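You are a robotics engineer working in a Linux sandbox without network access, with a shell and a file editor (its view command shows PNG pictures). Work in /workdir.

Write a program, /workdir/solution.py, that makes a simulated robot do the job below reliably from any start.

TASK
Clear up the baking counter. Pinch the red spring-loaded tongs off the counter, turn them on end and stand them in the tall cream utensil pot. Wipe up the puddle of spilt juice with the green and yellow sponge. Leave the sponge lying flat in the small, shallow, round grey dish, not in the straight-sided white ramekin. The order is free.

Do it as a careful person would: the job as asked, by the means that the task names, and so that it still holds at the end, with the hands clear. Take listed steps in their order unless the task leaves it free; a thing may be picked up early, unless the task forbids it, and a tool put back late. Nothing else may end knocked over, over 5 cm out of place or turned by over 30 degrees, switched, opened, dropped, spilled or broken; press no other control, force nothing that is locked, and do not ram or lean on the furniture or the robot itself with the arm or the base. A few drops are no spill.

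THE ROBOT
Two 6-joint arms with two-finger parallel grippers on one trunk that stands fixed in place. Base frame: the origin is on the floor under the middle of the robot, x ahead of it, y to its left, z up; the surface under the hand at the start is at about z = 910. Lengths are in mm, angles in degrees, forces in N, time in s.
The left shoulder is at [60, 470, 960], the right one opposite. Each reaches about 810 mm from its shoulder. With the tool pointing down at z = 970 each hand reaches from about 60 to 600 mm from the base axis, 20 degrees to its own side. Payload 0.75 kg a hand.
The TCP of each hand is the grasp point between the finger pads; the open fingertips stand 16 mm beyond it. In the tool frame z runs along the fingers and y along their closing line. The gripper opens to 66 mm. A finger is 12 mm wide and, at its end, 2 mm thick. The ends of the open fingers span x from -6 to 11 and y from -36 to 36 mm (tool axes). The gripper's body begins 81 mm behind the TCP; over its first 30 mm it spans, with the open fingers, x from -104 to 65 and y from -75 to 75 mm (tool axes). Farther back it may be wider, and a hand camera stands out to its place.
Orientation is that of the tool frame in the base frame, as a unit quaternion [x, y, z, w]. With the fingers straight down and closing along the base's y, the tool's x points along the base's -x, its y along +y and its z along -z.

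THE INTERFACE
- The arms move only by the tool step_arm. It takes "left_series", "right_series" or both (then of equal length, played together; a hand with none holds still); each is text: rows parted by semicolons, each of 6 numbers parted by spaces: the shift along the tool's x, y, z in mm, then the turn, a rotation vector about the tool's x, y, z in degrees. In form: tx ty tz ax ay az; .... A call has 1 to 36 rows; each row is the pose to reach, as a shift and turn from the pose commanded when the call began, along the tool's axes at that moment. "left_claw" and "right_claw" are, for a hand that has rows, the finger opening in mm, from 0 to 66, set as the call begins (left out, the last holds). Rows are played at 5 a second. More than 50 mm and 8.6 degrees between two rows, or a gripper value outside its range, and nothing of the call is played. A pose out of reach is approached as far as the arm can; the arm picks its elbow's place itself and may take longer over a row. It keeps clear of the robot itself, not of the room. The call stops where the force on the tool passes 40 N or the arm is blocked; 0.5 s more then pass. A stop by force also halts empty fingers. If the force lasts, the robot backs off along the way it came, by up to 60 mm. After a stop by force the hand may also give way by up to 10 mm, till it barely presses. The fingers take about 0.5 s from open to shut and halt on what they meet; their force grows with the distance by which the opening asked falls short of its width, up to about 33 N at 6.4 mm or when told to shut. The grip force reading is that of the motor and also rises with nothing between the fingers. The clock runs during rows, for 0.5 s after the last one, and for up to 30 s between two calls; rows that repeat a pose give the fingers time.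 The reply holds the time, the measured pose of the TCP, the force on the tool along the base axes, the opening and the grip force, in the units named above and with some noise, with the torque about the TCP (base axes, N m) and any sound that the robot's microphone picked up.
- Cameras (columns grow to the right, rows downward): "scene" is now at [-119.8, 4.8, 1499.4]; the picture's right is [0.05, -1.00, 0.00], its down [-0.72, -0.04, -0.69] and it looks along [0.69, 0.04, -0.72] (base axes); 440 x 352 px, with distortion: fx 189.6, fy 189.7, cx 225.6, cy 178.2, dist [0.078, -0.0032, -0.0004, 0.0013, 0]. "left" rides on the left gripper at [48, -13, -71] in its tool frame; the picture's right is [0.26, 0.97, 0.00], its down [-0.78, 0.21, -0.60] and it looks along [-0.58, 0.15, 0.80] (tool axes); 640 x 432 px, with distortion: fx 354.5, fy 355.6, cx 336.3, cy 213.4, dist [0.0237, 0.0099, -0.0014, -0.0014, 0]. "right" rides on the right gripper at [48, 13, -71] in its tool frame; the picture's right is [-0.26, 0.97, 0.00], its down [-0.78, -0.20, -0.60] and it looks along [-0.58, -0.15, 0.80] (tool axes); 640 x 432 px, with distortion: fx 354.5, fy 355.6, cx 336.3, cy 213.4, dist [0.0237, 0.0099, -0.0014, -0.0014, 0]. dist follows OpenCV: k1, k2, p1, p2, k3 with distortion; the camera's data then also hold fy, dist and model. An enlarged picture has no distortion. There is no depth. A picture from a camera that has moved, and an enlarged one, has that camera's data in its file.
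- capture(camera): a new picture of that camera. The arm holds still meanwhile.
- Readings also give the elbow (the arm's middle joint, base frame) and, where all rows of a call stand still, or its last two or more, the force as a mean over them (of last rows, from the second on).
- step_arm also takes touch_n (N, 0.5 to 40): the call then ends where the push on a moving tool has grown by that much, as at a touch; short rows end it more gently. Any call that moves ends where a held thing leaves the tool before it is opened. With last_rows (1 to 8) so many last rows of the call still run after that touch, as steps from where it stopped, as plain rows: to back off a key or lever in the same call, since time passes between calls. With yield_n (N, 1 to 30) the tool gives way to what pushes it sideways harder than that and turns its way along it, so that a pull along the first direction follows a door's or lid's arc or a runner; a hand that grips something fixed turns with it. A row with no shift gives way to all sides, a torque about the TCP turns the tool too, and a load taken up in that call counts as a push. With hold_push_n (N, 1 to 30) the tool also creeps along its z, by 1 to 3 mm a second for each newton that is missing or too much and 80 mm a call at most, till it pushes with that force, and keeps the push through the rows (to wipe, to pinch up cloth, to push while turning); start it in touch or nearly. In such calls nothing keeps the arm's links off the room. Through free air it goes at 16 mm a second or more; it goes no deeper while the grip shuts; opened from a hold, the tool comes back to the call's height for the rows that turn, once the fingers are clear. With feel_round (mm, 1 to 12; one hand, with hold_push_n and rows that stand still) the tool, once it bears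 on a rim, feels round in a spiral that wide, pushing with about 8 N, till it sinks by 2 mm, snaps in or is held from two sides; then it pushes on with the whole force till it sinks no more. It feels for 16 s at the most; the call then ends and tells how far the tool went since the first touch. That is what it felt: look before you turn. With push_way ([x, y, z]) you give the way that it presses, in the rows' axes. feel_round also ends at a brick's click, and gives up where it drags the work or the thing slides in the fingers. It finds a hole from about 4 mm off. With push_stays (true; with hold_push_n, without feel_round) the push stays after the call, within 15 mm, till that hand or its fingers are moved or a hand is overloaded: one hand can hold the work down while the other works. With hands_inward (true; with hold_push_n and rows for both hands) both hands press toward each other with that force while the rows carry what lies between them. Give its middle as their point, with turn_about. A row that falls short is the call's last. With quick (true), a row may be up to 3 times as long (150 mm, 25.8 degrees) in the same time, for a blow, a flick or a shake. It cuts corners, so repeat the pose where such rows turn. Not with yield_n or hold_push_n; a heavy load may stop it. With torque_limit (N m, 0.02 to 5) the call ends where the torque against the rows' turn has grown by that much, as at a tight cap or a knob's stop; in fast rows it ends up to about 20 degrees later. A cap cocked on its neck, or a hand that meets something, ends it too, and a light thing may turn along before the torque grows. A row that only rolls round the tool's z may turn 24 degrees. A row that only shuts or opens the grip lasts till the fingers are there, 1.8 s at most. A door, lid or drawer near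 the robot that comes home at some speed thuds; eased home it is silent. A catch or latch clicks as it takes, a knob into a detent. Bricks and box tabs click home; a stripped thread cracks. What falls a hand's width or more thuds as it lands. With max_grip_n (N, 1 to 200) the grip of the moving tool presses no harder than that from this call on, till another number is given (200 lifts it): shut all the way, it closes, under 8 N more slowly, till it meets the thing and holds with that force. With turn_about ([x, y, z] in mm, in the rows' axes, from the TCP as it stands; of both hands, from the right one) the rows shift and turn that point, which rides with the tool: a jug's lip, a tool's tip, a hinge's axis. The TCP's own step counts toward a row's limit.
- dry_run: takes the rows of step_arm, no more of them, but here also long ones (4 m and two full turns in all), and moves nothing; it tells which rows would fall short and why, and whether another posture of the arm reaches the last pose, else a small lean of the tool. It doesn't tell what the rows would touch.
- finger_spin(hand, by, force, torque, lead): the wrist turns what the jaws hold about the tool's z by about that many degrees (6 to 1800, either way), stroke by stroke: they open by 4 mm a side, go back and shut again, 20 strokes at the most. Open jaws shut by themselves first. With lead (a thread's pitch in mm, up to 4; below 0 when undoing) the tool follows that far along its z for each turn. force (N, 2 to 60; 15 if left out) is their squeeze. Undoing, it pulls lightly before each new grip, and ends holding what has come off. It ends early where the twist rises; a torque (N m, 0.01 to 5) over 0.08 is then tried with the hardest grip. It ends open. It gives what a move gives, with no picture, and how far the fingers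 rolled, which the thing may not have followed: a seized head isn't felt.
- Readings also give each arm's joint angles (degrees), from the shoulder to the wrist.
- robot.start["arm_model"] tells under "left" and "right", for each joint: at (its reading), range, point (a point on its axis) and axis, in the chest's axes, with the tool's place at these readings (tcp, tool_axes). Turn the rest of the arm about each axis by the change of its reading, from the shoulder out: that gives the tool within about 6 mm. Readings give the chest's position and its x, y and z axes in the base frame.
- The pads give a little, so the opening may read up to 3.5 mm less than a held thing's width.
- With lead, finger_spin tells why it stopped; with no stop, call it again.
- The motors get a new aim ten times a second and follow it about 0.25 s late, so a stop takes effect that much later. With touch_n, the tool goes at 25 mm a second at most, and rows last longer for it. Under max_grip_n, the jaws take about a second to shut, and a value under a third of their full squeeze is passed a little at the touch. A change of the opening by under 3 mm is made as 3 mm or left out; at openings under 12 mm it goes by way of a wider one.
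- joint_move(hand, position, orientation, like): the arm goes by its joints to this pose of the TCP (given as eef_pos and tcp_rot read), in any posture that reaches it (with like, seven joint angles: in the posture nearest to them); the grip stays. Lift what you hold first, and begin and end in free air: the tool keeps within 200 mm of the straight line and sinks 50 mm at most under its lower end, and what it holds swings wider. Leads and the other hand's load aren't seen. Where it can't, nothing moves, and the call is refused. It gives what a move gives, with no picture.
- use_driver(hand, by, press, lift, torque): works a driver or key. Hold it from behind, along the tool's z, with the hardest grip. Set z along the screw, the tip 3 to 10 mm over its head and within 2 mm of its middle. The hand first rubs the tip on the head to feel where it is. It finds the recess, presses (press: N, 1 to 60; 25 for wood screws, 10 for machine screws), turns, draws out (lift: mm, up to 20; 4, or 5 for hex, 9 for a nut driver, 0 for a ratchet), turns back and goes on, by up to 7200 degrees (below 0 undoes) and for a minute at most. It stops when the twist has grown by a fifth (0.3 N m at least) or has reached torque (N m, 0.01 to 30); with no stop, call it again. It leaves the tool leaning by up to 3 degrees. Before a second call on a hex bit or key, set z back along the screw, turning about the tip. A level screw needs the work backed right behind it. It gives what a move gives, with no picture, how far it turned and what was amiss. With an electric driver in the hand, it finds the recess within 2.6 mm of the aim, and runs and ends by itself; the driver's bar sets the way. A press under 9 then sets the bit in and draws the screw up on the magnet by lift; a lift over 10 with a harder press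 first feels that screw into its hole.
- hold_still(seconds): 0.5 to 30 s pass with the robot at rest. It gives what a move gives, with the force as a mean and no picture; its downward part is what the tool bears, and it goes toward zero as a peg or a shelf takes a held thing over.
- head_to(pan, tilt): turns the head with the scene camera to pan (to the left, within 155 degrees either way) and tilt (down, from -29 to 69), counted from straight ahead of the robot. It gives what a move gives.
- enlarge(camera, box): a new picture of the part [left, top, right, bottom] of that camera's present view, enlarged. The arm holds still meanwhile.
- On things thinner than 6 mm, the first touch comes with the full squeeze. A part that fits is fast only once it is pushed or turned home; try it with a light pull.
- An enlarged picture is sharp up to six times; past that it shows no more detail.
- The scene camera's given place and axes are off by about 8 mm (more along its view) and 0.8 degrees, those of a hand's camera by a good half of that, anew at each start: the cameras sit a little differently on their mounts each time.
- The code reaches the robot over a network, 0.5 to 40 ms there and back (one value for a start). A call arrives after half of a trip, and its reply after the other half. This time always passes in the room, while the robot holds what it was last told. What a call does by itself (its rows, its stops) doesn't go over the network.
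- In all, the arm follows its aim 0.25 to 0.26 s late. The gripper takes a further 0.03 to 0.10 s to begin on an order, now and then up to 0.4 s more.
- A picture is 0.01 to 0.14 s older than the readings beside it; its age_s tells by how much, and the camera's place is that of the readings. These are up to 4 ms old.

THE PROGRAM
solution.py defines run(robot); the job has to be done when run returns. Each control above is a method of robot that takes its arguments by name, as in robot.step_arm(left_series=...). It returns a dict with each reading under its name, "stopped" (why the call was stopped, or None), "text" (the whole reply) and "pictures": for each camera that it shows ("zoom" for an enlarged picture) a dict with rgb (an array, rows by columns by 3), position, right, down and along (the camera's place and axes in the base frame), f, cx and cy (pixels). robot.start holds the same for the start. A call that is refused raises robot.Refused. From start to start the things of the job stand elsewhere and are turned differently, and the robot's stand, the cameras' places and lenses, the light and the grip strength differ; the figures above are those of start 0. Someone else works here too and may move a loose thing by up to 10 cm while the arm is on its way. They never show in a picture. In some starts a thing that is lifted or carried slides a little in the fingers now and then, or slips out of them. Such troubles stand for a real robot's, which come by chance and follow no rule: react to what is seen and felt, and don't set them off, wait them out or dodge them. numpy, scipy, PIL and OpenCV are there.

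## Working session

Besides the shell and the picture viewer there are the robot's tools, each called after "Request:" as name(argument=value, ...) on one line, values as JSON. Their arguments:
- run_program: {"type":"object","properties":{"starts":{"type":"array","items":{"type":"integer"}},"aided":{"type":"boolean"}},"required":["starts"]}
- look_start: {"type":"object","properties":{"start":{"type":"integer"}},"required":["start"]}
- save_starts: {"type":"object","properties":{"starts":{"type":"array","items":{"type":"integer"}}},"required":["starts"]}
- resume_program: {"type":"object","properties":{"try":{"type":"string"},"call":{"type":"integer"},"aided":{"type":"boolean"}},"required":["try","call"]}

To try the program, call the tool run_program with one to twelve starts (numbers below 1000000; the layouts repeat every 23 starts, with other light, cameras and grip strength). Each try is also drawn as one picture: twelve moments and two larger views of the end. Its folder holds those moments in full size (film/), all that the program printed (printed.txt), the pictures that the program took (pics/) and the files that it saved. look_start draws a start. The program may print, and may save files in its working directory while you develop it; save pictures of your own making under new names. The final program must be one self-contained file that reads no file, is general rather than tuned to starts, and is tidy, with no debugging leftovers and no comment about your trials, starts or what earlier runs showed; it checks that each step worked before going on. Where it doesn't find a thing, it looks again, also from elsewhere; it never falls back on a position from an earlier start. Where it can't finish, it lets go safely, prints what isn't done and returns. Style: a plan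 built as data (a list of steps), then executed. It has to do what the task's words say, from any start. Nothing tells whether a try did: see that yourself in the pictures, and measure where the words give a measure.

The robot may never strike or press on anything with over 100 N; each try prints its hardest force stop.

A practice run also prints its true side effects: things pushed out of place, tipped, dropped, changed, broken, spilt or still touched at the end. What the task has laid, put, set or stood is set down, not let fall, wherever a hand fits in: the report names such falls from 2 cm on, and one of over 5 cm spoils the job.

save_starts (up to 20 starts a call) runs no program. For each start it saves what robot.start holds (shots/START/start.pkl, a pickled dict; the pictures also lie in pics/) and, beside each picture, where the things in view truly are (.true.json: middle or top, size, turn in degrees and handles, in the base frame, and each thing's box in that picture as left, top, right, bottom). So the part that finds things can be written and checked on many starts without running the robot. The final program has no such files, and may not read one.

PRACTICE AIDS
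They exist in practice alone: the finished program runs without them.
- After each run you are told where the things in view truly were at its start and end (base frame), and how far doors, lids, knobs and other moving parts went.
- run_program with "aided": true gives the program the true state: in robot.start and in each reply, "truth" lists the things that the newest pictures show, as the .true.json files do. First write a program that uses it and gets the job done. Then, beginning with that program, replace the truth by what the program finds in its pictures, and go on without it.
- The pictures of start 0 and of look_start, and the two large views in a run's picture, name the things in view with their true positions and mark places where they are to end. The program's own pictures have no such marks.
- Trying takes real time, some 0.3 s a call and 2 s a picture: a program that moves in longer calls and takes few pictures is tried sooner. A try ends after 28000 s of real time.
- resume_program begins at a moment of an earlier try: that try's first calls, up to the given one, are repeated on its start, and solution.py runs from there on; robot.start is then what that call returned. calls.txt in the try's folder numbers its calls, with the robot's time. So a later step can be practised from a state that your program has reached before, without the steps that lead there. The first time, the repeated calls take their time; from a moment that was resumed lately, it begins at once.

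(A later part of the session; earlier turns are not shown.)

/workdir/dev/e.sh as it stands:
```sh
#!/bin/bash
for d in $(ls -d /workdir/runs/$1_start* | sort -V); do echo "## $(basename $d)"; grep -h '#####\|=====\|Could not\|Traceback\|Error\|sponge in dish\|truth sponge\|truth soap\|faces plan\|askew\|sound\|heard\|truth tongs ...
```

Request:
run_program(starts=[6,13,27,29], aided=true)

```text
start 6: the program ran to its end; ended at 35 s after 25 calls; force stops 0; side effects: cubby sponge is still touched; cubby sponge was laid on the spill, not wiped over it; picture: runs/035_start6/film.png
truly, at the start (base frame, mm): tongs middle [380.0, 89.0, 925.0], turned -163.0 degrees; utensil pot middle [450.0, -50.0, 975.0], turned -90.0 degrees; sponge middle [499.0, -182.0, 926.0]; soap dish middle [411.0, -359.0, 926.0], turned 132.0 degrees; stand mixer beater middle [710.0, 400.0, 1041.0], turned to 0.0 degrees (shut 0.0, open 180.0); mixer bowl middle [710.0, 382.0, 1026.0], turned -90.0 degrees
truly, at the end (base frame, mm): tongs middle [380.0, 89.0, 925.0], turned -163.0 degrees; utensil pot middle [450.0, -50.0, 975.0], turned -90.0 degrees; sponge middle [486.0, -349.0, 1031.0]; soap dish middle [411.0, -359.0, 926.0], turned 132.0 degrees; orange half middle [645.0, -395.0, 931.0], turned -90.0 degrees; egg middle [618.0, -262.0, 934.0], turned -176.0 degrees; orange half middle [625.0, -475.0, 931.0], turned -90.0 degrees; flat plate middle [655.0, -440.0, 912.0], turned -90.0 degrees; egg middle [617.0, -205.0, 934.0], turned 147.0 degrees; egg middle [668.0, -265.0, 934.0], turned 158.0 degrees; egg dish middle [635.0, -231.0, 921.0], turned -90.0 degrees; orange half middle [700.0, -450.0, 931.0], turned -90.0 degrees; egg middle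 [668.0, -203.0, 934.0], turned 160.0 degrees; scone ring drawer middle [507.0, -340.0, 755.0], slid to 0.0 (shut 0.0, open 359.0); egg steamer lid middle [476.0, -680.0, 1024.0], turned to -0.0 degrees (shut 0.0, open 95.0); juice glass middle [680.0, -610.0, 953.0], turned -90.0 degrees
truly, parts that move: stand mixer beater turns from 0 (shut) to 180 (open) degrees: 0 at the start, 0 to 0 on the way, 0 at the end; scone ring drawer slides from 0 (shut) to 359 (open) mm: 0 at the start, 0 to 0 on the way, 0 at the end; egg steamer switch turns from 0 (shut) to 16 (open) degrees: 0 at the start, 0 to 0 on the way, 0 at the end; egg steamer lid turns from 0 (shut) to 95 (open) degrees: -0 at the start, -0 to -0 on the way, -0 at the end

start 13: the program ran to its end; ended at 125 s after 72 calls; force stops 0; side effects: scrap dish was pushed out of place; cubby sponge is still touched; picture: runs/035_start13/film.png
truly, at the start (base frame, mm): tongs middle [465.0, 302.0, 925.0], turned 113.0 degrees; utensil pot middle [463.0, -14.0, 975.0], turned -82.0 degrees; sponge middle [550.0, -197.0, 926.0]; soap dish middle [410.0, -344.0, 926.0], turned 129.0 degrees
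truly, at the end (base frame, mm): tongs middle [465.0, 302.0, 925.0], turned 113.0 degrees; utensil pot middle [463.0, -14.0, 975.0], turned -82.0 degrees; sponge middle [406.0, -233.0, 1017.0]; soap dish middle [477.0, -309.0, 926.0], turned 111.0 degrees; egg middle [668.0, -262.0, 934.0], turned -176.0 degrees; egg middle [667.0, -205.0, 934.0], turned 147.0 degrees; egg dish middle [685.0, -231.0, 921.0], turned -90.0 degrees; egg middle [718.0, -265.0, 934.0], turned 158.0 degrees; scone ring drawer middle [557.0, -340.0, 755.0], slid to 0.0 (shut 0.0, open 359.0); wooden spoon middle [640.0, -50.0, 913.0], turned 75.0 degrees; egg middle [718.0, -203.0, 934.0], turned 160.0 degrees; orange half middle [695.0, -395.0, 931.0], turned -90.0 degrees; orange half middle [675.0, -475.0, 931.0], turned -90.0 degrees; flat plate middle [705.0, -440.0, 912.0], turned -90.0 degrees; orange half middle [750.0, -450.0, 931.0], turned -90.0 degrees; egg steamer switch middle [427.0, -668.0, 937.0], turned to 0.0 degrees (shut 0.0, open 16.0)
truly, parts that move: scone ring drawer slides from 0 (shut) to 359 (open) mm: 0 at the start, 0 to 0 on the way, 0 at the end; egg steamer switch turns from 0 (shut) to 16 (open) degrees: 0 at the start, 0 to 0 on the way, 0 at the end; egg steamer lid turns from 0 (shut) to 95 (open) degrees: -0 at the start, -0 to -0 on the way, -0 at the end; kitchen scale tare button slides from 0 (shut) to 2 (open) mm: -0 at the start, -0 to -0 on the way, -0 at the end; tea towel drawer slides from 0 (shut) to 359 (open) mm: 0 at the start, 0 to 0 on the way, 0 at the end

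start 27: the program ran to its end; ended at 85 s after 59 calls; force stops 0; side effects: scrap dish was pushed out of place; cubby sponge is still touched; picture: runs/035_start27/film.png
truly, at the start (base frame, mm): tongs middle [373.0, 159.0, 925.0], turned -160.0 degrees; utensil pot middle [361.0, -32.0, 975.0], turned -164.0 degrees; sponge middle [500.0, -170.0, 926.0]; soap dish middle [367.0, -333.0, 926.0], turned -122.0 degrees; stand mixer beater middle [710.0, 400.0, 1041.0], turned to 0.0 degrees (shut 0.0, open 180.0); mixer bowl middle [710.0, 382.0, 1026.0], turned -90.0 degrees
truly, at the end (base frame, mm): tongs middle [373.0, 159.0, 925.0], turned -160.0 degrees; utensil pot middle [361.0, -32.0, 975.0], turned -164.0 degrees; sponge middle [317.0, -389.0, 1022.0]; soap dish middle [309.0, -386.0, 926.0], turned -109.0 degrees; scone ring drawer middle [507.0, -340.0, 755.0], slid to 0.0 (shut 0.0, open 359.0); egg steamer lid middle [476.0, -680.0, 1024.0], turned to -0.0 degrees (shut 0.0, open 95.0); egg middle [618.0, -262.0, 934.0], turned -176.0 degrees; orange half middle [625.0, -475.0, 931.0], turned -90.0 degrees; orange half middle [645.0, -395.0, 931.0], turned -90.0 degrees; egg steamer middle [481.0, -680.0, 949.0], turned -90.0 degrees; egg middle [617.0, -205.0, 934.0], turned 147.0 degrees; flat plate middle [655.0, -440.0, 912.0], turned -90.0 degrees; egg dish middle [635.0, -231.0, 921.0], turned -90.0 degrees; egg middle [668.0, -265.0, 934.0], turned 158.0 degrees; orange half middle [700.0, -450.0, 931.0], turned -90.0 degrees; egg middle [668.0, -203.0, 934.0], turned 160.0 degrees
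truly, parts that move: stand mixer beater turns from 0 (shut) to 180 (open) degrees: 0 at the start, 0 to 0 on the way, 0 at the end; scone ring drawer slides from 0 (shut) to 359 (open) mm: 0 at the start, 0 to 0 on the way, 0 at the end; kitchen scale tare button slides from 0 (shut) to 2 (open) mm: -0 at the start, -0 to -0 on the way, -0 at the end; egg steamer switch turns from 0 (shut) to 16 (open) degrees: 0 at the start, 0 to 0 on the way, 0 at the end; egg steamer lid turns from 0 (shut) to 95 (open) degrees: -0 at the start, -0 to -0 on the way, -0 at the end; tea towel drawer slides from 0 (shut) to 359 (open) mm: 0 at the start, 0 to 0 on the way, 0 at the end

start 29: the program ran to its end; ended at 36 s after 25 calls; force stops 0; side effects: scrap dish was pushed out of place; cubby sponge is still touched; cubby sponge was laid on the spill, not wiped over it; picture: runs/035_start29/film.png
truly, at the start (base frame, mm): tongs middle [380.0, 89.0, 925.0], turned -163.0 degrees; utensil pot middle [450.0, -50.0, 975.0], turned -90.0 degrees; sponge middle [499.0, -182.0, 926.0]; soap dish middle [411.0, -359.0, 926.0], turned 132.0 degrees; stand mixer beater middle [710.0, 400.0, 1041.0], turned to 0.0 degrees (shut 0.0, open 180.0); mixer bowl middle [710.0, 382.0, 1026.0], turned -90.0 degrees; egg middle [618.0, -262.0, 934.0], turned -176.0 degrees
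truly, at the end (base frame, mm): tongs middle [380.0, 89.0, 925.0], turned -163.0 degrees; utensil pot middle [450.0, -50.0, 975.0], turned -90.0 degrees; sponge middle [480.0, -367.0, 1027.0]; soap dish middle [489.0, -361.0, 926.0], turned 137.0 degrees; orange half middle [645.0, -395.0, 931.0], turned -90.0 degrees; egg middle [618.0, -262.0, 934.0], turned -176.0 degrees; orange half middle [625.0, -475.0, 931.0], turned -90.0 degrees; flat plate middle [655.0, -440.0, 912.0], turned -90.0 degrees; egg middle [617.0, -205.0, 934.0], turned 147.0 degrees; egg middle [668.0, -265.0, 934.0], turned 158.0 degrees; egg dish middle [635.0, -231.0, 921.0], turned -90.0 degrees; orange half middle [700.0, -450.0, 931.0], turned -90.0 degrees; egg middle [668.0, -203.0, 934.0], turned 160.0 degrees; scone ring drawer middle [507.0, -340.0, 755.0], slid to 0.0 (shut 0.0, open 359.0); egg steamer lid middle [476.0, -680.0, 1024.0], turned to -0.0 degrees (shut 0.0, open 95.0); egg steamer middle [481.0, -680.0, 949.0], turned -90.0 degrees
truly, parts that move: stand mixer beater turns from 0 (shut) to 180 (open) degrees: 0 at the start, 0 to 0 on the way, 0 at the end; scone ring drawer slides from 0 (shut) to 359 (open) mm: 0 at the start, 0 to 0 on the way, 0 at the end; egg steamer switch turns from 0 (shut) to 16 (open) degrees: 0 at the start, 0 to 0 on the way, 0 at the end; egg steamer lid turns from 0 (shut) to 95 (open) degrees: -0 at the start, -0 to -0 on the way, -0 at the end
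```

```bash
cd /workdir; bash dev/e.sh 035 100 | sed 's/ #2 [^|]*|//g'; cat dev/exp_head.py; for r in 029_start0:60:66 030_start0:54:58 030_start0:93:99 030_start13:42:47 030_start9:44:47 030_start9:54:58 032_start1:95:99 032_start18:62:66; do IFS=: read d a b <<< $r; echo -n "$d: "; sed -n "${a},${b}p" runs/$d/calls.txt | awk '{printf "%s:%s ", $1, substr($4,1,4)}'; echo; done
```

```text
## 035_start6
pick up sponge| #19 sponge [511, -185, 950] top 967|
##### cycle 0 dish X 61|Could not: hooked by generator|
## 035_start13
pick up sponge| #19 sponge [561, -199, 952] top 969|
##### cycle 0 beside X -55|tip sponge flat| #30 sponge [434, -279, 941] top 972| askew [ 442.4 -279.9 941.3] [0.2 0.6 0.8] misfit 0.8755619718550849 0.9531206412042397|faces plan 30 -30 180 -20| #51 sponge [449, -168, 926] top 942|pick up sponge| #65 sponge [451, -155, 942] top 959|
##### cycle 1 beside X 59|Could not: hooked by generator|
## 035_start27
pick up sponge| #21 sponge [512, -172, 946] top 963|
##### cycle 0 beside Y -61|tip sponge flat| #30 sponge [385, -237, 926] top 942| askew [ 395. -235.4 924.7] [-0. 0. 1.] misfit 0.4251495958097162 0.6719590011587252|pick up sponge| #45 sponge [384, -237, 926] top 942| #53 sponge [380, -227, 943] top 960|
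##### cycle 1 dish X -56|Could not: hooked by generator|
## 035_start29
pick up sponge| #19 sponge [509, -185, 953] top 969|
##### cycle 0 dish X 61|Could not: hooked by generator|
import numpy as np, cv2
np.set_printoptions(suppress=True, linewidth=250, precision=1)
def sp(rep):
    for t in rep.get("truth", []):
        if t["name"] == "sponge":
            c = np.array(t["corners"]); return "centre %s top %s corners %s" % (t["centre"], t["top_z"], c.astype(int).tolist())
def look(robot, tag, box=None):
    r = robot.capture(camera="right"); print(tag, sp(r))
    if box: robot.enlarge(camera="scene", box=box)
def mv(robot, rows, claw=None, **kw):
    if claw is not None: kw["right_claw"] = claw
    r = robot.step_arm(right_series=";".join(" ".join("%.2f" % v for v in row) for row in rows), **kw)
    print("   pos", r["right_eef_pos"], "w", r["right_width"], r["right_grip_force"], r["stopped"] or "")
    return r
029_start0: 60:capt 61:step 62:enla 63:enla 64:enla 65:enla 66:enla 
030_start0: 54:capt 55:enla 56:step 57:enla 58:step 
030_start0: 93:step 94:step 95:enla 96:step 97:capt 98:enla 99:step 
030_start13: 42:step 43:step 44:enla 45:step 46:capt 47:enla 
030_start9: 44:step 45:step 46:enla 47:step 
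030_start9: 54:step 55:step 56:enla 57:enla 58:enla 
032_start1: 95:capt 96:step 97:enla 98:enla 99:enla 
032_start18: 62:step 63:step 64:enla 65:enla 66:enla 
```

```bash
cd /workdir && ls src dev && wc -l src/* && cat dev/build.sh && cat src/a_head.py
```

```text
dev:
base0.py
build.sh
c.sh
col.py
cyc.sh
e.sh
exp_askew.py
exp_drop.py
exp_head.py
exp_lay.py
exp_off.py
exp_rel.py
feas.py
fing0.py
fing1.py
fric.py
geo.py
lib.py
maps.py
mont.py
p.sh
pud.py
reg0.py
reg1.py
replay.py
res.py
s.sh
shape.py
src_backup_1
src_backup_2
summ.py
tdet.py
tips.pkl
tmount.py
tmount2.py

src:
a_head.py
b_vision.py
c_arm.py
d_job.py
z_dev.py
  136 src/a_head.py
  450 src/b_vision.py
  266 src/c_arm.py
  697 src/d_job.py
   28 src/z_dev.py
 1577 total
#!/bin/bash
cd /workdir
if [ "$1" = final ]; then cat src/a_head.py src/b_vision.py src/c_arm.py src/d_job.py | grep -v '^ *note(' > solution.py
else cat src/a_head.py src/b_vision.py src/c_arm.py src/d_job.py src/z_dev.py > solution.py; fi
python3 -m py_compile solution.py
"""Clears up the baking counter: wipes up the juice, lays the sponge in the dish, stands the tongs in the pot.

The head camera maps the counter. The grain of the counter in that map tells where a hand's camera truly is, and the
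fingertips in its picture tell how it sits on the gripper. All places are in the map's frame, in mm and degrees.
"""
from collections import Counter
from copy import copy
from dataclasses import dataclass
from functools import cache, cached_property
from itertools import product
from typing import Callable

import cv2
import numpy as np
from scipy import ndimage
from scipy.optimize import least_squares
from scipy.spatial.transform import Rotation

COUNTER = 910.0
WORK_X, WORK_Y = (170, 660), (-580, 620)
X, Y, Z = np.eye(3)


class Trouble(Exception):
    """A step did not work."""


# ---------------------------------------------------------------- geometry

def shift(x=0.0, y=0.0, z=0.0):
    pose = np.eye(4)
    pose[:3, 3] = x, y, z
    return pose


def turn(axis, degrees):
    pose = np.eye(4)
    pose[:3, :3] = cv2.Rodrigues(np.radians(degrees) * np.asarray(axis, float))[0]
    return pose


def frame(position, rotation):
    pose = shift(*position)
    pose[:3, :3] = rotation.as_matrix()
    return pose


def inverse(pose):
    return np.linalg.inv(pose)


def raised(pose, height):
    return shift(z=height) @ pose


def carry(pose, points):
    return np.asarray(points, float) @ pose[:3, :3].T + pose[:3, 3]


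def offset(start, end):
    """The shift and the turn (a rotation vector) from one pose to another, along the base axes."""
    rotation = Rotation.from_matrix(end[:3, :3] @ start[:3, :3].T)
    return np.r_[end[:3, 3] - start[:3, 3], rotation.as_rotvec(degrees=True)]


def nudged(pose, change):
    """The pose, shifted and turned about its own origin by an offset."""
    result = pose.copy()
    result[:3, :3] = cv2.Rodrigues(np.radians(change[3:]))[0] @ pose[:3, :3]
    result[:3, 3] += change[:3]
    return result


def length(vectors):
    return np.linalg.norm(vectors, axis=-1)


def apart(start, end):
    return length(offset(start, end) * [1, 1, 1, 3, 3, 3])


def twist(start, end):
    return length(offset(start, end)[3:])


def line(start, end, mm=20, degrees=6):
    """Poses on the straight way from one pose to another, that far apart at most."""
    step = offset(start, end)
    count = int(max(length(step[:3]) / mm, length(step[3:]) / degrees)) + 1
    return [nudged(start, step * share) for share in np.linspace(0, 1, count + 1)[1:]]


def heading_of(pose):
    return np.degrees(np.arctan2(pose[1, 0], pose[0, 0]))


def on_counter(spot):
    """The frame of a thing that stands at (x, y, heading)."""
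    return shift(spot[0], spot[1], COUNTER) @ turn(Z, spot[2])


def placed(spots, points):
    """A thing's points in the base frame, for each of many spots."""
    spots = np.atleast_2d(spots)
    cos, sin = np.cos(np.radians(spots[:, 2:])), np.sin(np.radians(spots[:, 2:]))
    x, y, z = points.T
    return np.stack([spots[:, :1] + cos * x - sin * y, spots[:, 1:2] + sin * x + cos * y, COUNTER + z + 0 * cos], -1)


def grid(*axes):
    return np.stack(np.meshgrid(*axes, indexing="ij"), -1).astype(float)


def search(score, start, stages):
    """Coarse-to-fine grid search; a stage is (reach, step) for each parameter. Gives the best and its score."""
    best = np.asarray(start, float)
    for stage in stages:
        trials = best + grid(*[np.arange(-reach, reach + step / 2, step) for reach, step in stage]).reshape(-1, len(best))
        scores = np.concatenate([score(part) for part in np.array_split(trials, len(trials) // 4000 + 1)])
        best = trials[scores.argmax()]
    return best, scores.max()


def ramp(values, low, high):
    return np.clip((values - low) / (high - low), 0, 1)


def ring(radius, height, count=40):
    angles = np.linspace(0, 2 * np.pi, count, endpoint=False)
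    return np.c_[radius * np.cos(angles), radius * np.sin(angles), np.full(count, height)]


def slab(long, wide, heights, corner):
    """Points round a box with rounded upright edges."""
    rims = np.vstack([ring(corner, height, 16) @ turn(Z, 11.25)[:3, :3] for height in heights])
    return rims + np.sign(rims) * [long / 2 - corner, wide / 2 - corner, 0]
```

```bash
cd /workdir && cat src/d_job.py | head -420
```

```text
# ---------------------------------------------------------------- the robot at the counter

COUNTER_POST = (0, 0, 9999, 0)
UNREACHABLE = 1000
BOWS = ((0, 0, 0), (0, 0, 50), (0, 0, 110), (-70, 0, 40), (0, 70, 40), (0, -70, 40))


def crowding(gap):
    """The cost of poses that leave these gaps."""
    costs = np.maximum(25 - gap, 0) ** 2 / 10
    return costs.max() + costs.mean()


def strain(leeway):
    """The cost of poses that leave the joints this leeway."""
    costs = np.maximum(25 - leeway, 0) ** 2 / 10 + UNREACHABLE * (leeway < 0)
    return costs.max() + costs.mean()


def cheapest(options, cost, what):
    options = list(options)
    costs = [cost(option) for option in options]
    note("   cheapest", what, round(min(costs), 1))
    if min(costs) >= UNREACHABLE:
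        raise Trouble(f"there is no way to {what}")
    return options[int(np.argmin(costs))]


class Job:
    """What the robot knows of the counter, and how it looks and gets about there."""

    def __init__(self, robot):
        self.robot = robot
        self.hands = self.right, self.left = Hand(robot, "right"), Hand(robot, "left")
        self.head = self.counter = self.juice = None
        self.clutter = np.zeros((0, 4))
        self.places = {}
        self.flat = True
        self.wiped = self.laid = self.turned = self.stood = self.checked = False

    def holder(self, thing):
        return next((hand for hand in self.hands if hand.load is thing), None)

    def zoom(self, point, span):
        """An enlarged picture from the head, about so many mm wide at that point, with the arms left out."""
        size = np.array(self.head.seen.shape[::-1])
        depth = (point - self.head.eye) @ self.head.pose[:3, 2]
        half = size * np.clip(self.head.lens[0, 0] * span / depth / size[0], 1 / 6, 1) / 2
        middle = np.clip(self.head.pixels(point), half, size - half)
        box = [int(value) for value in (*(middle - half), *(middle + half))]
        view = View(self.robot.enlarge(camera="scene", box=box)["pictures"]["zoom"])
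        view.white = self.head.white
        for hand in self.hands:
            view.hide_balls(hand.arm_balls())
        return view

    def panorama(self):
        view = stitched([self.zoom(np.array([410, y, COUNTER]), 500) for y in (430, 145, -145, -430)])
        view.white = self.head.white
        return view

    def close_up(self, thing):
        return self.zoom(carry(self.places[thing], thing.body.mean(0)), 440)

    def wide_views(self):
        """Ever more searching looks: from the head with the hands out of the way, and then from the empty hands."""
        for hand in self.hands:
            self.park(hand)
        yield self.panorama()
        for hand in self.hands:
            for share in () if hand.load else (0.9, 0.4):
                self.travel(hand, shift(320, hand.rest[1, 3] * share, COUNTER + 220) @ turn(Y, 10) @ DOWN)
                yield hand.look(self.counter)
            self.park(hand)

    def sight(self, thing, view):
        """Notes where a view shows a thing. Gives how far any of it is from where it was last seen, or None."""
        before = self.places.get(thing)
        place = self.sponge_in(view) if thing is SPONGE else thing.find(view)
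        if place is None and thing is DISH and before is not None and dish_shows_at(view, before):
            place = before
        if place is None:
            note("no", thing.name)
            return None
        if thing is SPONGE and before is not None and place[:3, 0] @ before[:3, 0] < 0:
            place = place @ turn(Z, 180)
        self.places[thing] = place
        moved = np.inf if before is None else length(carry(place, thing.body) - carry(before, thing.body)).max()
        note("find", thing.name, place[:3, 3], round(heading_of(place), 1), "moved", round(moved, 1))
        return moved

    def stays(self, thing, within, view):
        """Whether the view, or else the head, shows a thing within so many mm of where it was last seen."""
        moved = self.sight(thing, view)
        if moved is None:
            moved = self.sight(thing, self.close_up(thing))
        return moved is not None and moved < within

    def glance(self, thing):
        """Whether the head sees a thing near where it was last seen."""
        return thing in self.places and self.sight(thing, self.close_up(thing)) is not None

    def find(self, thing):
        """Finds a thing anew, moving the hands if it has to."""
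        if not self.glance(thing) and all(self.sight(thing, view) is None for view in self.wide_views()):
            raise Trouble(f"the {thing.name} is nowhere to be seen")

    def sponge_in(self, view):
        """The sponge lies on the dish where it would be too near it to lie on the counter."""
        if DISH in self.places:
            place = find_sponge(view, DISH_HIGH, least=0.72)
            if place is not None and length(place[:2, 3] - self.places[DISH][:2, 3]) < 42:
                return place
        return find_sponge(view, least=0.72)

    def posts(self, but):
        """Upright posts that cover all that stands on the counter."""
        posts = [self.clutter]
        for thing, place in self.places.items():
            if thing is TONGS and self.stood:
                posts.append([[*self.places[POT][:2, 3], 80, TONGS_LONG + 25]])
            elif thing not in but and not self.holder(thing):
                tops = carry(place, thing.posts[:, [0, 1, 3]])
                posts.append(np.c_[tops[:, :2], thing.posts[:, 2], np.maximum(tops[:, 2] - COUNTER, thing.posts[:, 3])])
        return np.vstack(posts)

    def cost(self, hand, poses, touched=()):
        """How ill these poses suit a hand: for its joints, and for coming near what it is not to touch."""
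        cost = strain(hand.leeway(poses))
        if cost < UNREACHABLE:
            body = gaps(poses, BODY_BALLS, np.vstack([self.posts(()), COUNTER_POST]))
            cost += min(crowding(np.minimum(body, gaps(poses, hand.front_balls(), self.posts(touched)))), 500)
        return cost

    def travel(self, hand, goal):
        """Takes a hand to a pose on a short way that is clear of everything."""
        def way(option):
            up, over, bow = option
            first, last = raised(hand.pose, up), raised(goal, over)
            sweep = hand.sweep(first, last)
            arch = np.sin(np.linspace(0, np.pi, len(sweep) + 1)[1:])
            return first, [shift(*np.multiply(bow, share)) @ pose for pose, share in zip(sweep, arch)]

        def cost(option):
            first, sweep = way(option)
            low = crowding(gaps(sweep, hand.front_balls(), COUNTER_POST))
            return self.cost(hand, [first] * bool(option[0]) + sweep) + low + (sum(option[:2]) + length(option[2])) / 12

        best = cheapest(product((0, 40, 90), (0, 40), BOWS), cost, f"take the {hand.side} hand there")
        note("travel", best)
        first, sweep = way(best)
        hand.move(first, *sweep, goal)

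    def back_off(self, hand, distance=70):
        """Draws the fingers back along their length, as far as the arm allows."""
        way = line(hand.pose, hand.pose @ shift(z=-distance), 10)
        way = way[:int(np.cumprod(hand.leeway(way) > 0).sum())]
        if way:
            hand.move(way[-1], speed=60)

    def park(self, hand):
        if length(hand.pose[:3, 3] - hand.rest[:3, 3]) > 90:
            self.travel(hand, hand.rest)

    def approach(self, thing, plan):
        """Brings a hand down over a thing, looking on the way. The plan gives the hand and its way in the thing's frame."""
        for _ in range(4):
            self.find(thing)
            hand, way = plan(self)
            self.park(self.left if hand is self.right else self.right)
            self.travel(hand, self.places[thing] @ way[0])
            if self.stays(thing, 25, hand.look(self.counter)):
                hand.settle(self.places[thing] @ way[1])
                if self.stays(thing, 8, hand.look(self.counter)):
                    return hand, way[2:]
                self.back_off(hand, 40)
        raise Trouble(f"the {thing.name} does not stay where it is seen")

    def recover(self):
        """After a mishap the empty hands open and get out of the way."""
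        for hand in self.hands:
            if not hand.load:
                if not hand.is_open:
                    hand.release()
                if hand.pose[2, 3] < COUNTER + 80 or length(hand.pose[:2, 3] - self.places.get(POT, np.eye(4))[:2, 3]) < 60:
                    self.back_off(hand)
                self.park(hand)

    def put_back(self):
        """Sets down what the hands hold where they took it up."""
        for hand in self.hands:
            if hand.load:
                self.travel(hand, raised(hand.took_at, 40))
                hand.move(hand.took_at, speed=40, touching=True)
                way_out = slide_off(hand.load_place, hand.grip) if hand.load is SPONGE else ()
                hand.release()
                for pose in way_out:
                    hand.move(pose, speed=40, touching=True)
        self.recover()


def survey(job):
    job.robot.head_to(pan=0, tilt=48)
    job.head = View(job.robot.capture(camera="scene")["pictures"]["scene"])
    view = job.panorama()
    view.balance(grid(np.arange(300, 550, 10), np.arange(-400, 400, 10), [COUNTER])[:, :, 0])
    job.head.white = view.white
    job.counter = CounterMap(view)
    rest = view.without(np.zeros_like(view.seen))
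    for thing in (POT, DISH, SPONGE, TONGS):
        place = thing.find(view)
        if place is not None:
            job.places[thing] = place
            rest.hide(carry(place, thing.body), 8)
    juice = find_juice(view)
    if juice is not None:
        rest.hide(on_the_counter(juice)[0], 8)
    job.clutter = job.counter.clutter(rest)
    job.juice = juice
    note("survey", {t.name: np.r_[p[:2, 3], heading_of(p)] for t, p in job.places.items()}, juice.mean(0), len(job.clutter))


def on_the_counter(points):
    return np.c_[points, np.full(len(points), COUNTER)][None]


# ---------------------------------------------------------------- the sponge

SQUEEZED = 38.0
HEADINGS = range(0, 360, 15)

# The sponge is as wide as the open jaws. So one finger goes down beside it first and nudges it into line, and the
# other then comes down past its far edge: (gap at the first finger, its depth under the sponge's top, roll of the hand).
STRADDLE = ((5, -55, 14), (5, -12, 14), (5, 9, 14), (-4, 9, 14), (-8, 8, 3), (-10, 12, 0), (-10, 22, 0))


def is_on_dish(place):
    return place[2, 3] > COUNTER + DISH_HIGH / 2


def fingertips_at(height, flip, lean):
    """The tool pointing down over a frame's origin and closing along its y, leaning toward its -x."""
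    return shift(z=height) @ turn(Y, -lean) @ turn(Z, flip) @ DOWN @ shift(x=-TIP_X, z=-TIP_Z)


def straddle(flip, lean, side):
    edge = shift(y=side * OPEN / 2, z=SPONGE_HIGH)
    return [shift(y=side * gap, z=-depth) @ edge @ turn(X, -side * roll) @ inverse(edge)
            @ fingertips_at(SPONGE_HIGH, flip, lean) for gap, depth, roll in STRADDLE]


def slide_off(place, grip):
    """The way of the open fingers off the sponge. They leave it lengthwise, as going up they would catch its edges."""
    along, _, height = carry(grip, [TIP_X, 0, TIP_Z])
    beyond, halfway = 75 * np.sign(grip[0, 0]) - along, SPONGE_HIGH / 2 - height
    return [place @ shift(x, 0, halfway + up) @ grip for x, up in ((0, 0), (beyond, 0), (beyond, 55))]


def look_round_sponge(job):
    """Finds the frame of the sponge however it stands, with the head and with the hand from two more sides."""
    hand = job.right
    middle = next((middle for view in job.wide_views() for middle in sponge_patches(view)
                   if length(job.clutter[:, :2] - middle).min(initial=99) > 20), None)
    if middle is None:
        raise Trouble("the sponge is nowhere to be seen")
    near = np.r_[middle, COUNTER + SPONGE_HIGH]
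    job.places[SPONGE] = shift(*near)
    job.glance(DISH)
    views = [job.zoom(near, 300)]
    for side in (-1, 1):
        poses = [shift(*near) @ turn(Z, side * heading) @ turn(Y, -lean) @ shift(-60, 0, 185) @ DOWN
                 for heading in (75, 60, 90, 45, 30) for lean in (15, 0)]
        job.travel(hand, cheapest(poses, lambda pose: job.cost(hand, [pose]), "look at the sponge"))
        views.append(hand.look(job.counter))
    place = askew_sponge(views, near)
    if place is None:
        raise Trouble("the sponge cannot be made out")
    return place


def by_the_faces(side, aside, flip, slant=0):
    """The tool's pose in the frame of the sponge, with a finger on each face, coming in from that side."""
    inner = np.array([SPONGE_LONG, SPONGE_WIDE]) / 2 - 18
    spot = np.clip(carry(turn(Z, side + aside), 60 * X)[:2], -inner, inner)
    return shift(*spot, SPONGE_HIGH / 2) @ turn(Z, side) @ turn(Y, 90 + slant) @ fingertips_at(-6, 90 + flip, 0)


def tip_sponge_flat(job):
    """Takes a sponge that stands askew by its faces, leans it over on bare counter, green side up, and lets it go."""
    hand, place = job.right, look_round_sponge(job)
    if abs(place[2, 2]) > 0.95:
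        job.flat = True
        return

    def grasp_cost(option):
        pose = place @ by_the_faces(*option)
        if pose[2, 2] > -0.5:
            return UNREACHABLE
        return job.cost(hand, [pose @ shift(z=-60), pose], (SPONGE,)) + (abs(option[1]) + abs(option[3])) / 2 + 40 * (1 + pose[2, 2])

    side, aside, flip, slant = cheapest(product(HEADINGS, (-30, 0, 30), (0, 180), (-20, 0, 20)), grasp_cost, "reach the sponge")
    note("faces plan", side, aside, flip, slant)
    goal = place @ by_the_faces(side, aside, flip, slant)
    job.travel(hand, goal @ shift(z=-60))
    hand.look(job.counter)
    for back in (45, 0):
        hand.settle(goal @ shift(z=-back), within=4, speed=40)
    hand.grasp(SPONGE, by_the_faces(side, aside, flip), 18)
    hand.move(raised(hand.pose, 45), speed=60)

    def leaning(spot):
        place = on_counter(spot) @ turn(Y, -50) @ turn(Z, -side)
        return raised(place, COUNTER - carry(place, SPONGE_BODY)[:, 2].min()) @ hand.grip

    def room(spot):
        return gaps(on_counter([*spot, 0]), np.array([[0, 0, 0, 50]]), job.posts(()))[0]

    try:
        spot = max(product(range(340, 461, 20), range(-400, -99, 20)),
                   key=lambda spot: min(room(spot), 70) - length(spot - place[:2, 3]) / 20)
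        goal = cheapest([leaning([*spot, heading]) for heading in HEADINGS],
                        lambda pose: job.cost(hand, [pose, pose @ shift(z=-70)]) + twist(hand.pose, pose) / 6, "set it down")
        job.travel(hand, raised(goal, 25))
        hand.move(goal, speed=40, touching=True)
    finally:
        hand.release()
    job.back_off(hand)
    job.find(SPONGE)
    job.flat = True


def lap(job, heading):
    """Frames of the sponge at the corners of a lap over the juice, and by how much its neighbours cut the lap."""
    axes = turn(Z, heading)[:2, :2]
    local = job.juice @ axes
    middle = on_counter([*axes @ (local.max(0) + local.min(0)) / 2, heading])
    reach = np.maximum(np.ptp(local, axis=0) / 2 + 16 - [SPONGE_LONG / 2, SQUEEZED / 2], [5, 22])
    balls, posts = np.c_[SPONGE.posts[:, :2], np.zeros(6), SPONGE.posts[:, 2]], job.posts((SPONGE,))
    corners, cut = [], 0
    for corner in ((-1, -1), (-1, 1), (1, 1), (1, -1)):
        shares = np.linspace(1, 0.4, 7)
        frames = [middle @ shift(*reach * corner * share) for share in shares]
        best = np.argmax(np.minimum(gaps(frames, balls, posts), 6) + shares)
        corners.append(frames[best])
        cut += 1 - shares[best]
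    return corners, cut


def wiping_costs(job, laps, grip, place):
    """How ill each of the laps suits the hand with that grip on the sponge, coming from that place."""
    return [job.cost(job.right, [corner @ grip for corner in corners], (SPONGE,)) + 60 * cut + twist(place, corners[0]) / 6
            for corners, cut in laps]


def plan_sponge(job):
    """The hand leans as reach demands, and so that it will keep off the things beside the juice."""
    place = job.places[SPONGE]
    touched = (SPONGE, DISH) if is_on_dish(place) else (SPONGE,)
    laps = [lap(job, heading) for heading in HEADINGS if job.juice is not None and not job.wiped]

    @cache
    def later_cost(flip, lean):
        return min(wiping_costs(job, laps, fingertips_at(10, flip, lean), place), default=0)

    def cost(option):
        flip, lean, _ = option
        poses = [place @ pose for pose in straddle(*option)]
        camera_below = poses[-1][2, 0] < -0.1
        cost = job.cost(job.right, poses, touched) + abs(lean) / 2 + 8 * camera_below
        return cost if cost >= UNREACHABLE else cost + min(later_cost(flip, lean), 300)

    best = cheapest(product((0, 180), range(-40, 41, 5), (-1, 1)), cost, "reach the sponge")
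    note("sponge plan", best)
    return job.right, straddle(*best)


def pick_up_sponge(job):
    job.flat = False
    hand, way = job.approach(SPONGE, plan_sponge)
    job.flat = True
    place = job.places[SPONGE]
    for pose in way:
        hand.settle(place @ pose, within=4, speed=40)
    hand.grasp(SPONGE, shift(y=-way[-1][1, 3]) @ way[-1], SQUEEZED)
    hand.grip = raised(hand.grip, hand.pose[2, 3] - (place @ way[-1])[2, 3])
    hand.move(raised(hand.pose, 25), speed=60)


def plan_wiping(job, hand):
    """The poses of the best lap, and a pose beside it from which the head sees the wiped place."""
    laps = [lap(job, heading) for heading in HEADINGS]
    costs = wiping_costs(job, laps, hand.grip, hand.load_place)
    corners, _ = laps[cheapest(range(len(laps)), costs.__getitem__, "wipe there")]
    middle = on_counter([*job.juice.mean(0), heading_of(corners[0])]) @ hand.grip
    aside = cheapest([shift(x, y, 40) @ middle for x, y in ((100, 0), (80, -80), (0, -130))],
                     lambda pose: job.cost(hand, [pose]), "get off the juice")
    note("wipe heading", heading_of(corners[0]), "cut", _, "body gap", gaps([corner @ hand.grip for corner in corners], BODY_BALLS, job.posts(())).min())
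    return [corner @ hand.grip for corner in corners], aside


def wipe_up_juice(job):
    """Wipes till the juice is gone and a further round leaves the place no paler."""
    hand = job.holder(SPONGE)
    if job.juice is None:
        job.juice = next((juice for juice in map(find_juice, job.wide_views()) if juice is not None), None)
    if job.juice is None:
        raise Trouble("the juice is nowhere to be seen")
    points = on_the_counter(job.juice)
    press, before = 4, None
    for _ in range(6):
        for thing in (POT, DISH):
            job.glance(thing)
        corners, aside = plan_wiping(job, hand)
        job.travel(hand, raised(corners[0], 25))
        for corner in corners * 2 + corners[:1]:
            hand.move(raised(corner, -press), speed=80, touching=True)
        hand.move(raised(hand.pose, 25), speed=80)
        job.travel(hand, aside)
```

```bash
cd /workdir && sed -n 420,700p src/d_job.py; cat src/z_dev.py
```

```text
        job.travel(hand, aside)
        view = job.zoom(points[0].mean(0), 260)
        shown = view.shows(points)
        if shown.mean() < 0.8:
            raise Trouble("the wiped place is hidden")
        tint = view.sample(cv2.GaussianBlur(view.tones[1], (0, 0), 4), points)
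        wet = np.mean(view.sample(cv2.GaussianBlur(view.juicy, (0, 0), 1.5), points)[shown] > 0.5)
        note("wiped: wet", round(wet, 3), "paler", None if before is None else np.percentile((before - tint)[shown], [5, 50, 95]) * 100)
        if wet < 0.02 and before is not None and np.percentile((before - tint)[shown], 90) < 0.03:
            job.wiped = True
            return
        press, before = min(press + 3 * (wet >= 0.02), 10), tint
    raise Trouble("juice is left on the counter")


def lay_sponge_in_dish(job):
    hand = job.holder(SPONGE)

    def seat(heading):
        return job.places[DISH] @ turn(Z, heading) @ shift(z=DISH_HIGH)

    def over_dish(heading, height):
        return raised(seat(heading), height) @ hand.grip

    def cost(heading):
        pose = over_dish(heading, 0)
        return job.cost(hand, [pose, *slide_off(seat(heading), hand.grip)], (DISH,)) + twist(hand.pose, pose) / 6

    for _ in range(4):
        job.find(DISH)
        heading = cheapest(HEADINGS, cost, "reach the dish")
        job.travel(hand, over_dish(heading, 20))
        view = job.zoom(raised(job.places[DISH], DISH_HIGH)[:3, 3], 300)
        hand.grip = inverse(held_sponge(view, hand.load_place)) @ hand.pose
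        if dish_shows_at(view, job.places[DISH]):
            break
        hand.move(raised(hand.pose, 70))
    else:
        raise Trouble("the dish does not stay where it is seen")
    hand.settle(over_dish(heading, 10), within=3)
    hand.move(over_dish(heading, -3), speed=30, touching=True)
    job.places[SPONGE] = seat(heading)
    hand.release()
    beside, beyond, above = slide_off(seat(heading), hand.grip)
    for pose in (beside, beyond):
        hand.move(pose, speed=40, touching=True)
    hand.jaws(SQUEEZED)
    if hand.squeezes:
        hand.grasp(SPONGE, inverse(seat(heading)) @ nudged(beside, 0.35 * offset(beside, beyond)), SQUEEZED)
        hand.move(raised(hand.pose, 25), speed=60)
        raise Trouble("the sponge came along with the fingers")
    hand.move(above, speed=60)
    hand.release()
    check_sponge(job)


def check_sponge(job):
    """It takes a sponge that lies flat to show the same outline to the hand and to the head."""
    job.flat = job.laid = False
    seen = job.sight(SPONGE, job.right.look(job.counter)) is not None
    job.park(job.right)
    job.glance(DISH)
    job.flat = seen and job.stays(SPONGE, 15, job.close_up(SPONGE))
    job.laid = job.flat and is_on_dish(job.places[SPONGE])
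    note("sponge in dish", off_middle(job))
    if not job.laid:
        raise Trouble("the sponge does not lie flat in the dish")


def off_middle(job):
    """Where the middle of the dish is in the sponge's frame."""
    return carry(inverse(job.places[SPONGE]), job.places[DISH][:3, 3])[:2]


def plan_centring(job):
    """The way of the fingers as they come down beside the sponge, push it toward the middle of the dish, and leave."""
    miss = off_middle(job)
    axis = np.argmax(abs(miss))
    toward = turn(Z, 90 * axis + 180 * (miss[axis] < 0)) @ shift(x=-(SPONGE_LONG, SPONGE_WIDE)[axis] / 2 - 10)
    far = abs(miss[axis])

    def way(flip, lean):
        return [toward @ shift(x=x) @ fingertips_at(14 + up, flip, lean)
                for x, up in ((-14, 75), (-14, 35), (-14, 0), (far, 0), (far - 12, 0), (far - 12, 55))]

    def cost(option):
        poses = [job.places[SPONGE] @ pose for pose in way(*option)]
        return job.cost(job.right, poses, (SPONGE, DISH)) + option[0] / 6 + abs(option[1])

    return job.right, way(*cheapest(product((0, 180), (-20, -10, 0, 10, 20)), cost, "reach the sponge"))


def centre_sponge(job):
    job.flat = job.laid = False
    hand, way = job.approach(SPONGE, plan_centring)
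    hand.jaws(36)
    for pose in way:
        hand.move(job.places[SPONGE] @ pose, speed=40, touching=True)
    hand.release()
    check_sponge(job)


# ---------------------------------------------------------------- the tongs

PINCH = 98.0
HOVER = POT_HIGH + 35


def pinch(flip, lean):
    """The tool's pose in the frame of the tongs."""
    return shift(x=PINCH) @ fingertips_at(15, flip, lean) @ shift(z=10.5)


def on_end(pot, azimuth, tilt):
    """The frame of the tongs on end in the pot, with their tips on its floor."""
    depth = (POT_HIGH - POT_FLOOR) / 2
    return (pot @ turn(Z, azimuth) @ shift(z=POT_FLOOR + depth) @ turn(Y, 90 + tilt)
            @ shift(depth / np.cos(np.radians(tilt)) - TONGS_LONG, 0, -TONGS_HIGH / 2))


def plan_standing(job, hand, grip, tilts=(0, -7, 7, -14, 14)):
    """The cost and the (azimuth, tilt) of the best way into the pot; the head should see the tongs from their side."""
    pot = job.places[POT]
    sight = np.arctan2(*(pot[:2, 3] - job.head.eye[:2])[::-1])

    def cost(option):
        poses = [on_end(pot, *option) @ shift(x=-rise) @ grip for rise in (0, 80, HOVER)]
        cost = strain(hand.leeway(poses + [poses[0] @ shift(z=-70)]))
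        if cost < UNREACHABLE:
            cost += crowding(gaps(poses, BODY_BALLS, job.posts((TONGS,))))
        return cost + 2 * abs(option[1]) + 30 * np.cos(np.radians(option[0]) - sight) ** 2

    return min((cost(option), option) for option in product(range(60, 301, 15), tilts))


def plan_tongs(job):
    def way(flip, lean):
        return [pinch(flip, lean) @ shift(z=-back) for back in (100, 45, 0)]

    def cost(option):
        hand, flip, lean = option
        poses = [job.places[TONGS] @ pose for pose in way(flip, lean)]
        cost = job.cost(hand, poses + [raised(poses[-1], 40)], (TONGS,)) + (lean - 15) ** 2 / 20 + flip / 5
        return cost if cost >= UNREACHABLE else cost + plan_standing(job, hand, pinch(flip, lean), (0, -10, 10))[0]

    hand, flip, lean = cheapest(product(job.hands, (0, 180), (-20, -10, 0, 8, 15, 22)), cost, "reach the tongs")
    note("tongs plan", hand.side, flip, lean)
    return hand, way(flip, lean)


def see_tongs_stand(job):
    job.stood = tongs_stand_in(job.zoom(raised(job.places[POT], 160)[:3, 3], 400), job.places[POT])
    return job.stood


def pinch_tongs(job):
    job.turned = False
    job.find(POT)
    if see_tongs_stand(job):
        return
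    hand, way = job.approach(TONGS, plan_tongs)
    hand.settle(job.places[TONGS] @ way[0], speed=50)
    hand.grasp(TONGS, way[0], 4)
    hand.move(raised(hand.pose, 40), speed=60)


def turn_tongs_on_end(job):
    """Holds them on end over the pot, looking again till both are seen where they should be."""
    hand = job.holder(TONGS)
    for _ in range(5):
        cost, stance = plan_standing(job, hand, hand.grip)
        note("standing", round(cost, 1), stance)
        if cost >= UNREACHABLE:
            raise Trouble("there is no way to reach into the pot")
        job.travel(hand, on_end(job.places[POT], *stance) @ shift(x=-HOVER) @ hand.grip)
        view = job.zoom(raised(job.places[POT], 230)[:3, 3], 520)
        if not job.stays(POT, 200, view):
            job.find(POT)
            continue
        place = held_tongs(view, hand.load_place, hand.grip[0, 3])
        if place is None:
            raise Trouble("the tongs are not to be seen in the hand")
        hand.grip = inverse(place) @ hand.pose
        job.places[TONGS] = on_end(job.places[POT], *stance)
        miss = offset(place, job.places[TONGS] @ shift(x=-HOVER))
        if length(miss[:3]) < 20 and length(miss[3:]) < 8:
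            job.turned = True
            return
    raise Trouble("the tongs do not come to hang over the pot")


def stand_tongs_in_pot(job):
    hand, seat = job.holder(TONGS), job.places[TONGS]
    job.turned = False
    hand.settle(seat @ shift(x=15 - HOVER) @ hand.grip, within=4)
    for rise in (130, 115, 80, 50, 34, 22, *range(14, -23, -6)):
        goal = seat @ shift(x=-rise) @ hand.grip
        if gaps(goal, hand.finger_balls(), [*job.places[POT][:2, 3], POT_RADIUS, POT_HIGH]).min() < 2:
            break
        hand.move(goal, speed=60, touching=True)
        held_back = offset(hand.pose, goal)[:3] @ seat[:3, 0]
        note("lower", rise, round(held_back, 1))
        if held_back > 7:
            break
    if rise > 60 or not job.stays(POT, 12, job.close_up(POT)):
        hand.move(seat @ shift(x=-HOVER) @ hand.grip, speed=60)
        raise Trouble("the tongs do not go into the pot")
    hand.move(raised(hand.pose, 1), touching=True)
    hand.release(26, 38, 52)
    job.stood = True
    job.back_off(hand, 100)
    if not see_tongs_stand(job):
        raise Trouble("the tongs do not stand in the pot")


def clear_hands_and_check(job):
    for hand in job.hands:
        job.park(hand)
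    if job.laid:
        job.glance(DISH)
        job.find(SPONGE)
        job.laid = is_on_dish(job.places[SPONGE])
    if job.stood:
        job.find(POT)
        see_tongs_stand(job)
    job.checked = True


# ---------------------------------------------------------------- the plan

@dataclass(frozen=True)
class Step:
    """A step is taken while it is not done. With its last try spent, the other steps with its thing go as well."""
    words: str
    act: Callable
    done: Callable
    tries: int
    thing: Thing = None


PLAN = [
    Step("look over the counter", survey, lambda job: job.counter, 2),
    Step("tip the sponge flat", tip_sponge_flat, lambda job: job.flat, 5, SPONGE),
    Step("pick up the sponge", pick_up_sponge, lambda job: job.laid or job.holder(SPONGE), 8, SPONGE),
    Step("wipe up the juice", wipe_up_juice, lambda job: job.wiped or not job.holder(SPONGE), 5),
    Step("lay the sponge in the dish", lay_sponge_in_dish, lambda job: job.laid, 6, SPONGE),
    Step("push the sponge to the middle of the dish", centre_sponge, lambda job: length(off_middle(job)) < 12, 4, SPONGE),
    Step("pinch the tongs", pinch_tongs, lambda job: job.stood or job.holder(TONGS), 6, TONGS),
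    Step("turn the tongs on end", turn_tongs_on_end, lambda job: job.stood or job.turned, 7, TONGS),
    Step("stand the tongs in the pot", stand_tongs_in_pot, lambda job: job.stood, 4, TONGS),
    Step("clear the hands and check the work", clear_hands_and_check, lambda job: job.checked, 4),
]


def run(robot):
    job, tries, dropped = Job(robot), Counter(), set()

    def attempt(words, act):
        try:
            act(job)
        except (Trouble, robot.Refused) as trouble:
            print(f"Could not {words}: {trouble}.")
            return False
        return True

    while step := next((step for step in PLAN if step not in dropped and not step.done(job)), None):
        note("=====", step.words)
        job.checked = False
        tries[step] += 1
        if tries[step] > step.tries:
            dropped |= {other for other in PLAN if other is step or step.thing and other.thing is step.thing}
            if step.thing:
                attempt("let go safely", Job.put_back)
        elif not attempt(step.words, step.act):
            attempt("get clear", Job.recover)
    undone = [words for words, done in (("wipe up the juice", job.wiped), ("lay the sponge in the dish", job.laid),
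                                        ("stand the tongs in the pot", job.stood)) if not done]
    print("Not done: " + "; ".join(undone) + "." if undone else "The counter is cleared.")


# ---- development hooks
import pickle
np.set_printoptions(suppress=True, linewidth=250, precision=1)
def note(*a): print(*a)
class Tap:
    def __init__(s, robot): s.r = robot; s.start = robot.start; s.Refused = robot.Refused; s.log = []; s.n = 0; s.last = {}
    def __getattr__(s, name):
        def call(**kw):
            rep = getattr(s.r, name)(**kw); s.n += 1
            s.log.append((name, kw, rep))
            if "sound" in rep["text"] or "heard" in rep["text"]: print("   #%d" % s.n, [l for l in rep["text"].split("\n") if "sound" in l or "heard" in l])
            if rep.get("pictures"):
                for t in rep.get("truth", []):
                    if t["name"] in ("tongs", "sponge", "soap dish", "utensil pot"):
                        key = (t["centre"], t.get("yaw"), t.get("tilt"), t.get("top_z"), t.get("foot_top_z"))
                        if s.last.get(t["name"]) != key: print("   #%d truth" % s.n, t["name"], *key)
                        s.last[t["name"]] = key
            return rep
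        return call
_run = run
def run(robot):
    tap = Tap(robot)
    try: _run(tap)
    finally:
        pickle.dump(dict(start=robot.start, log=tap.log), open("log.pkl", "wb"))
        print(" " * 2500)
```

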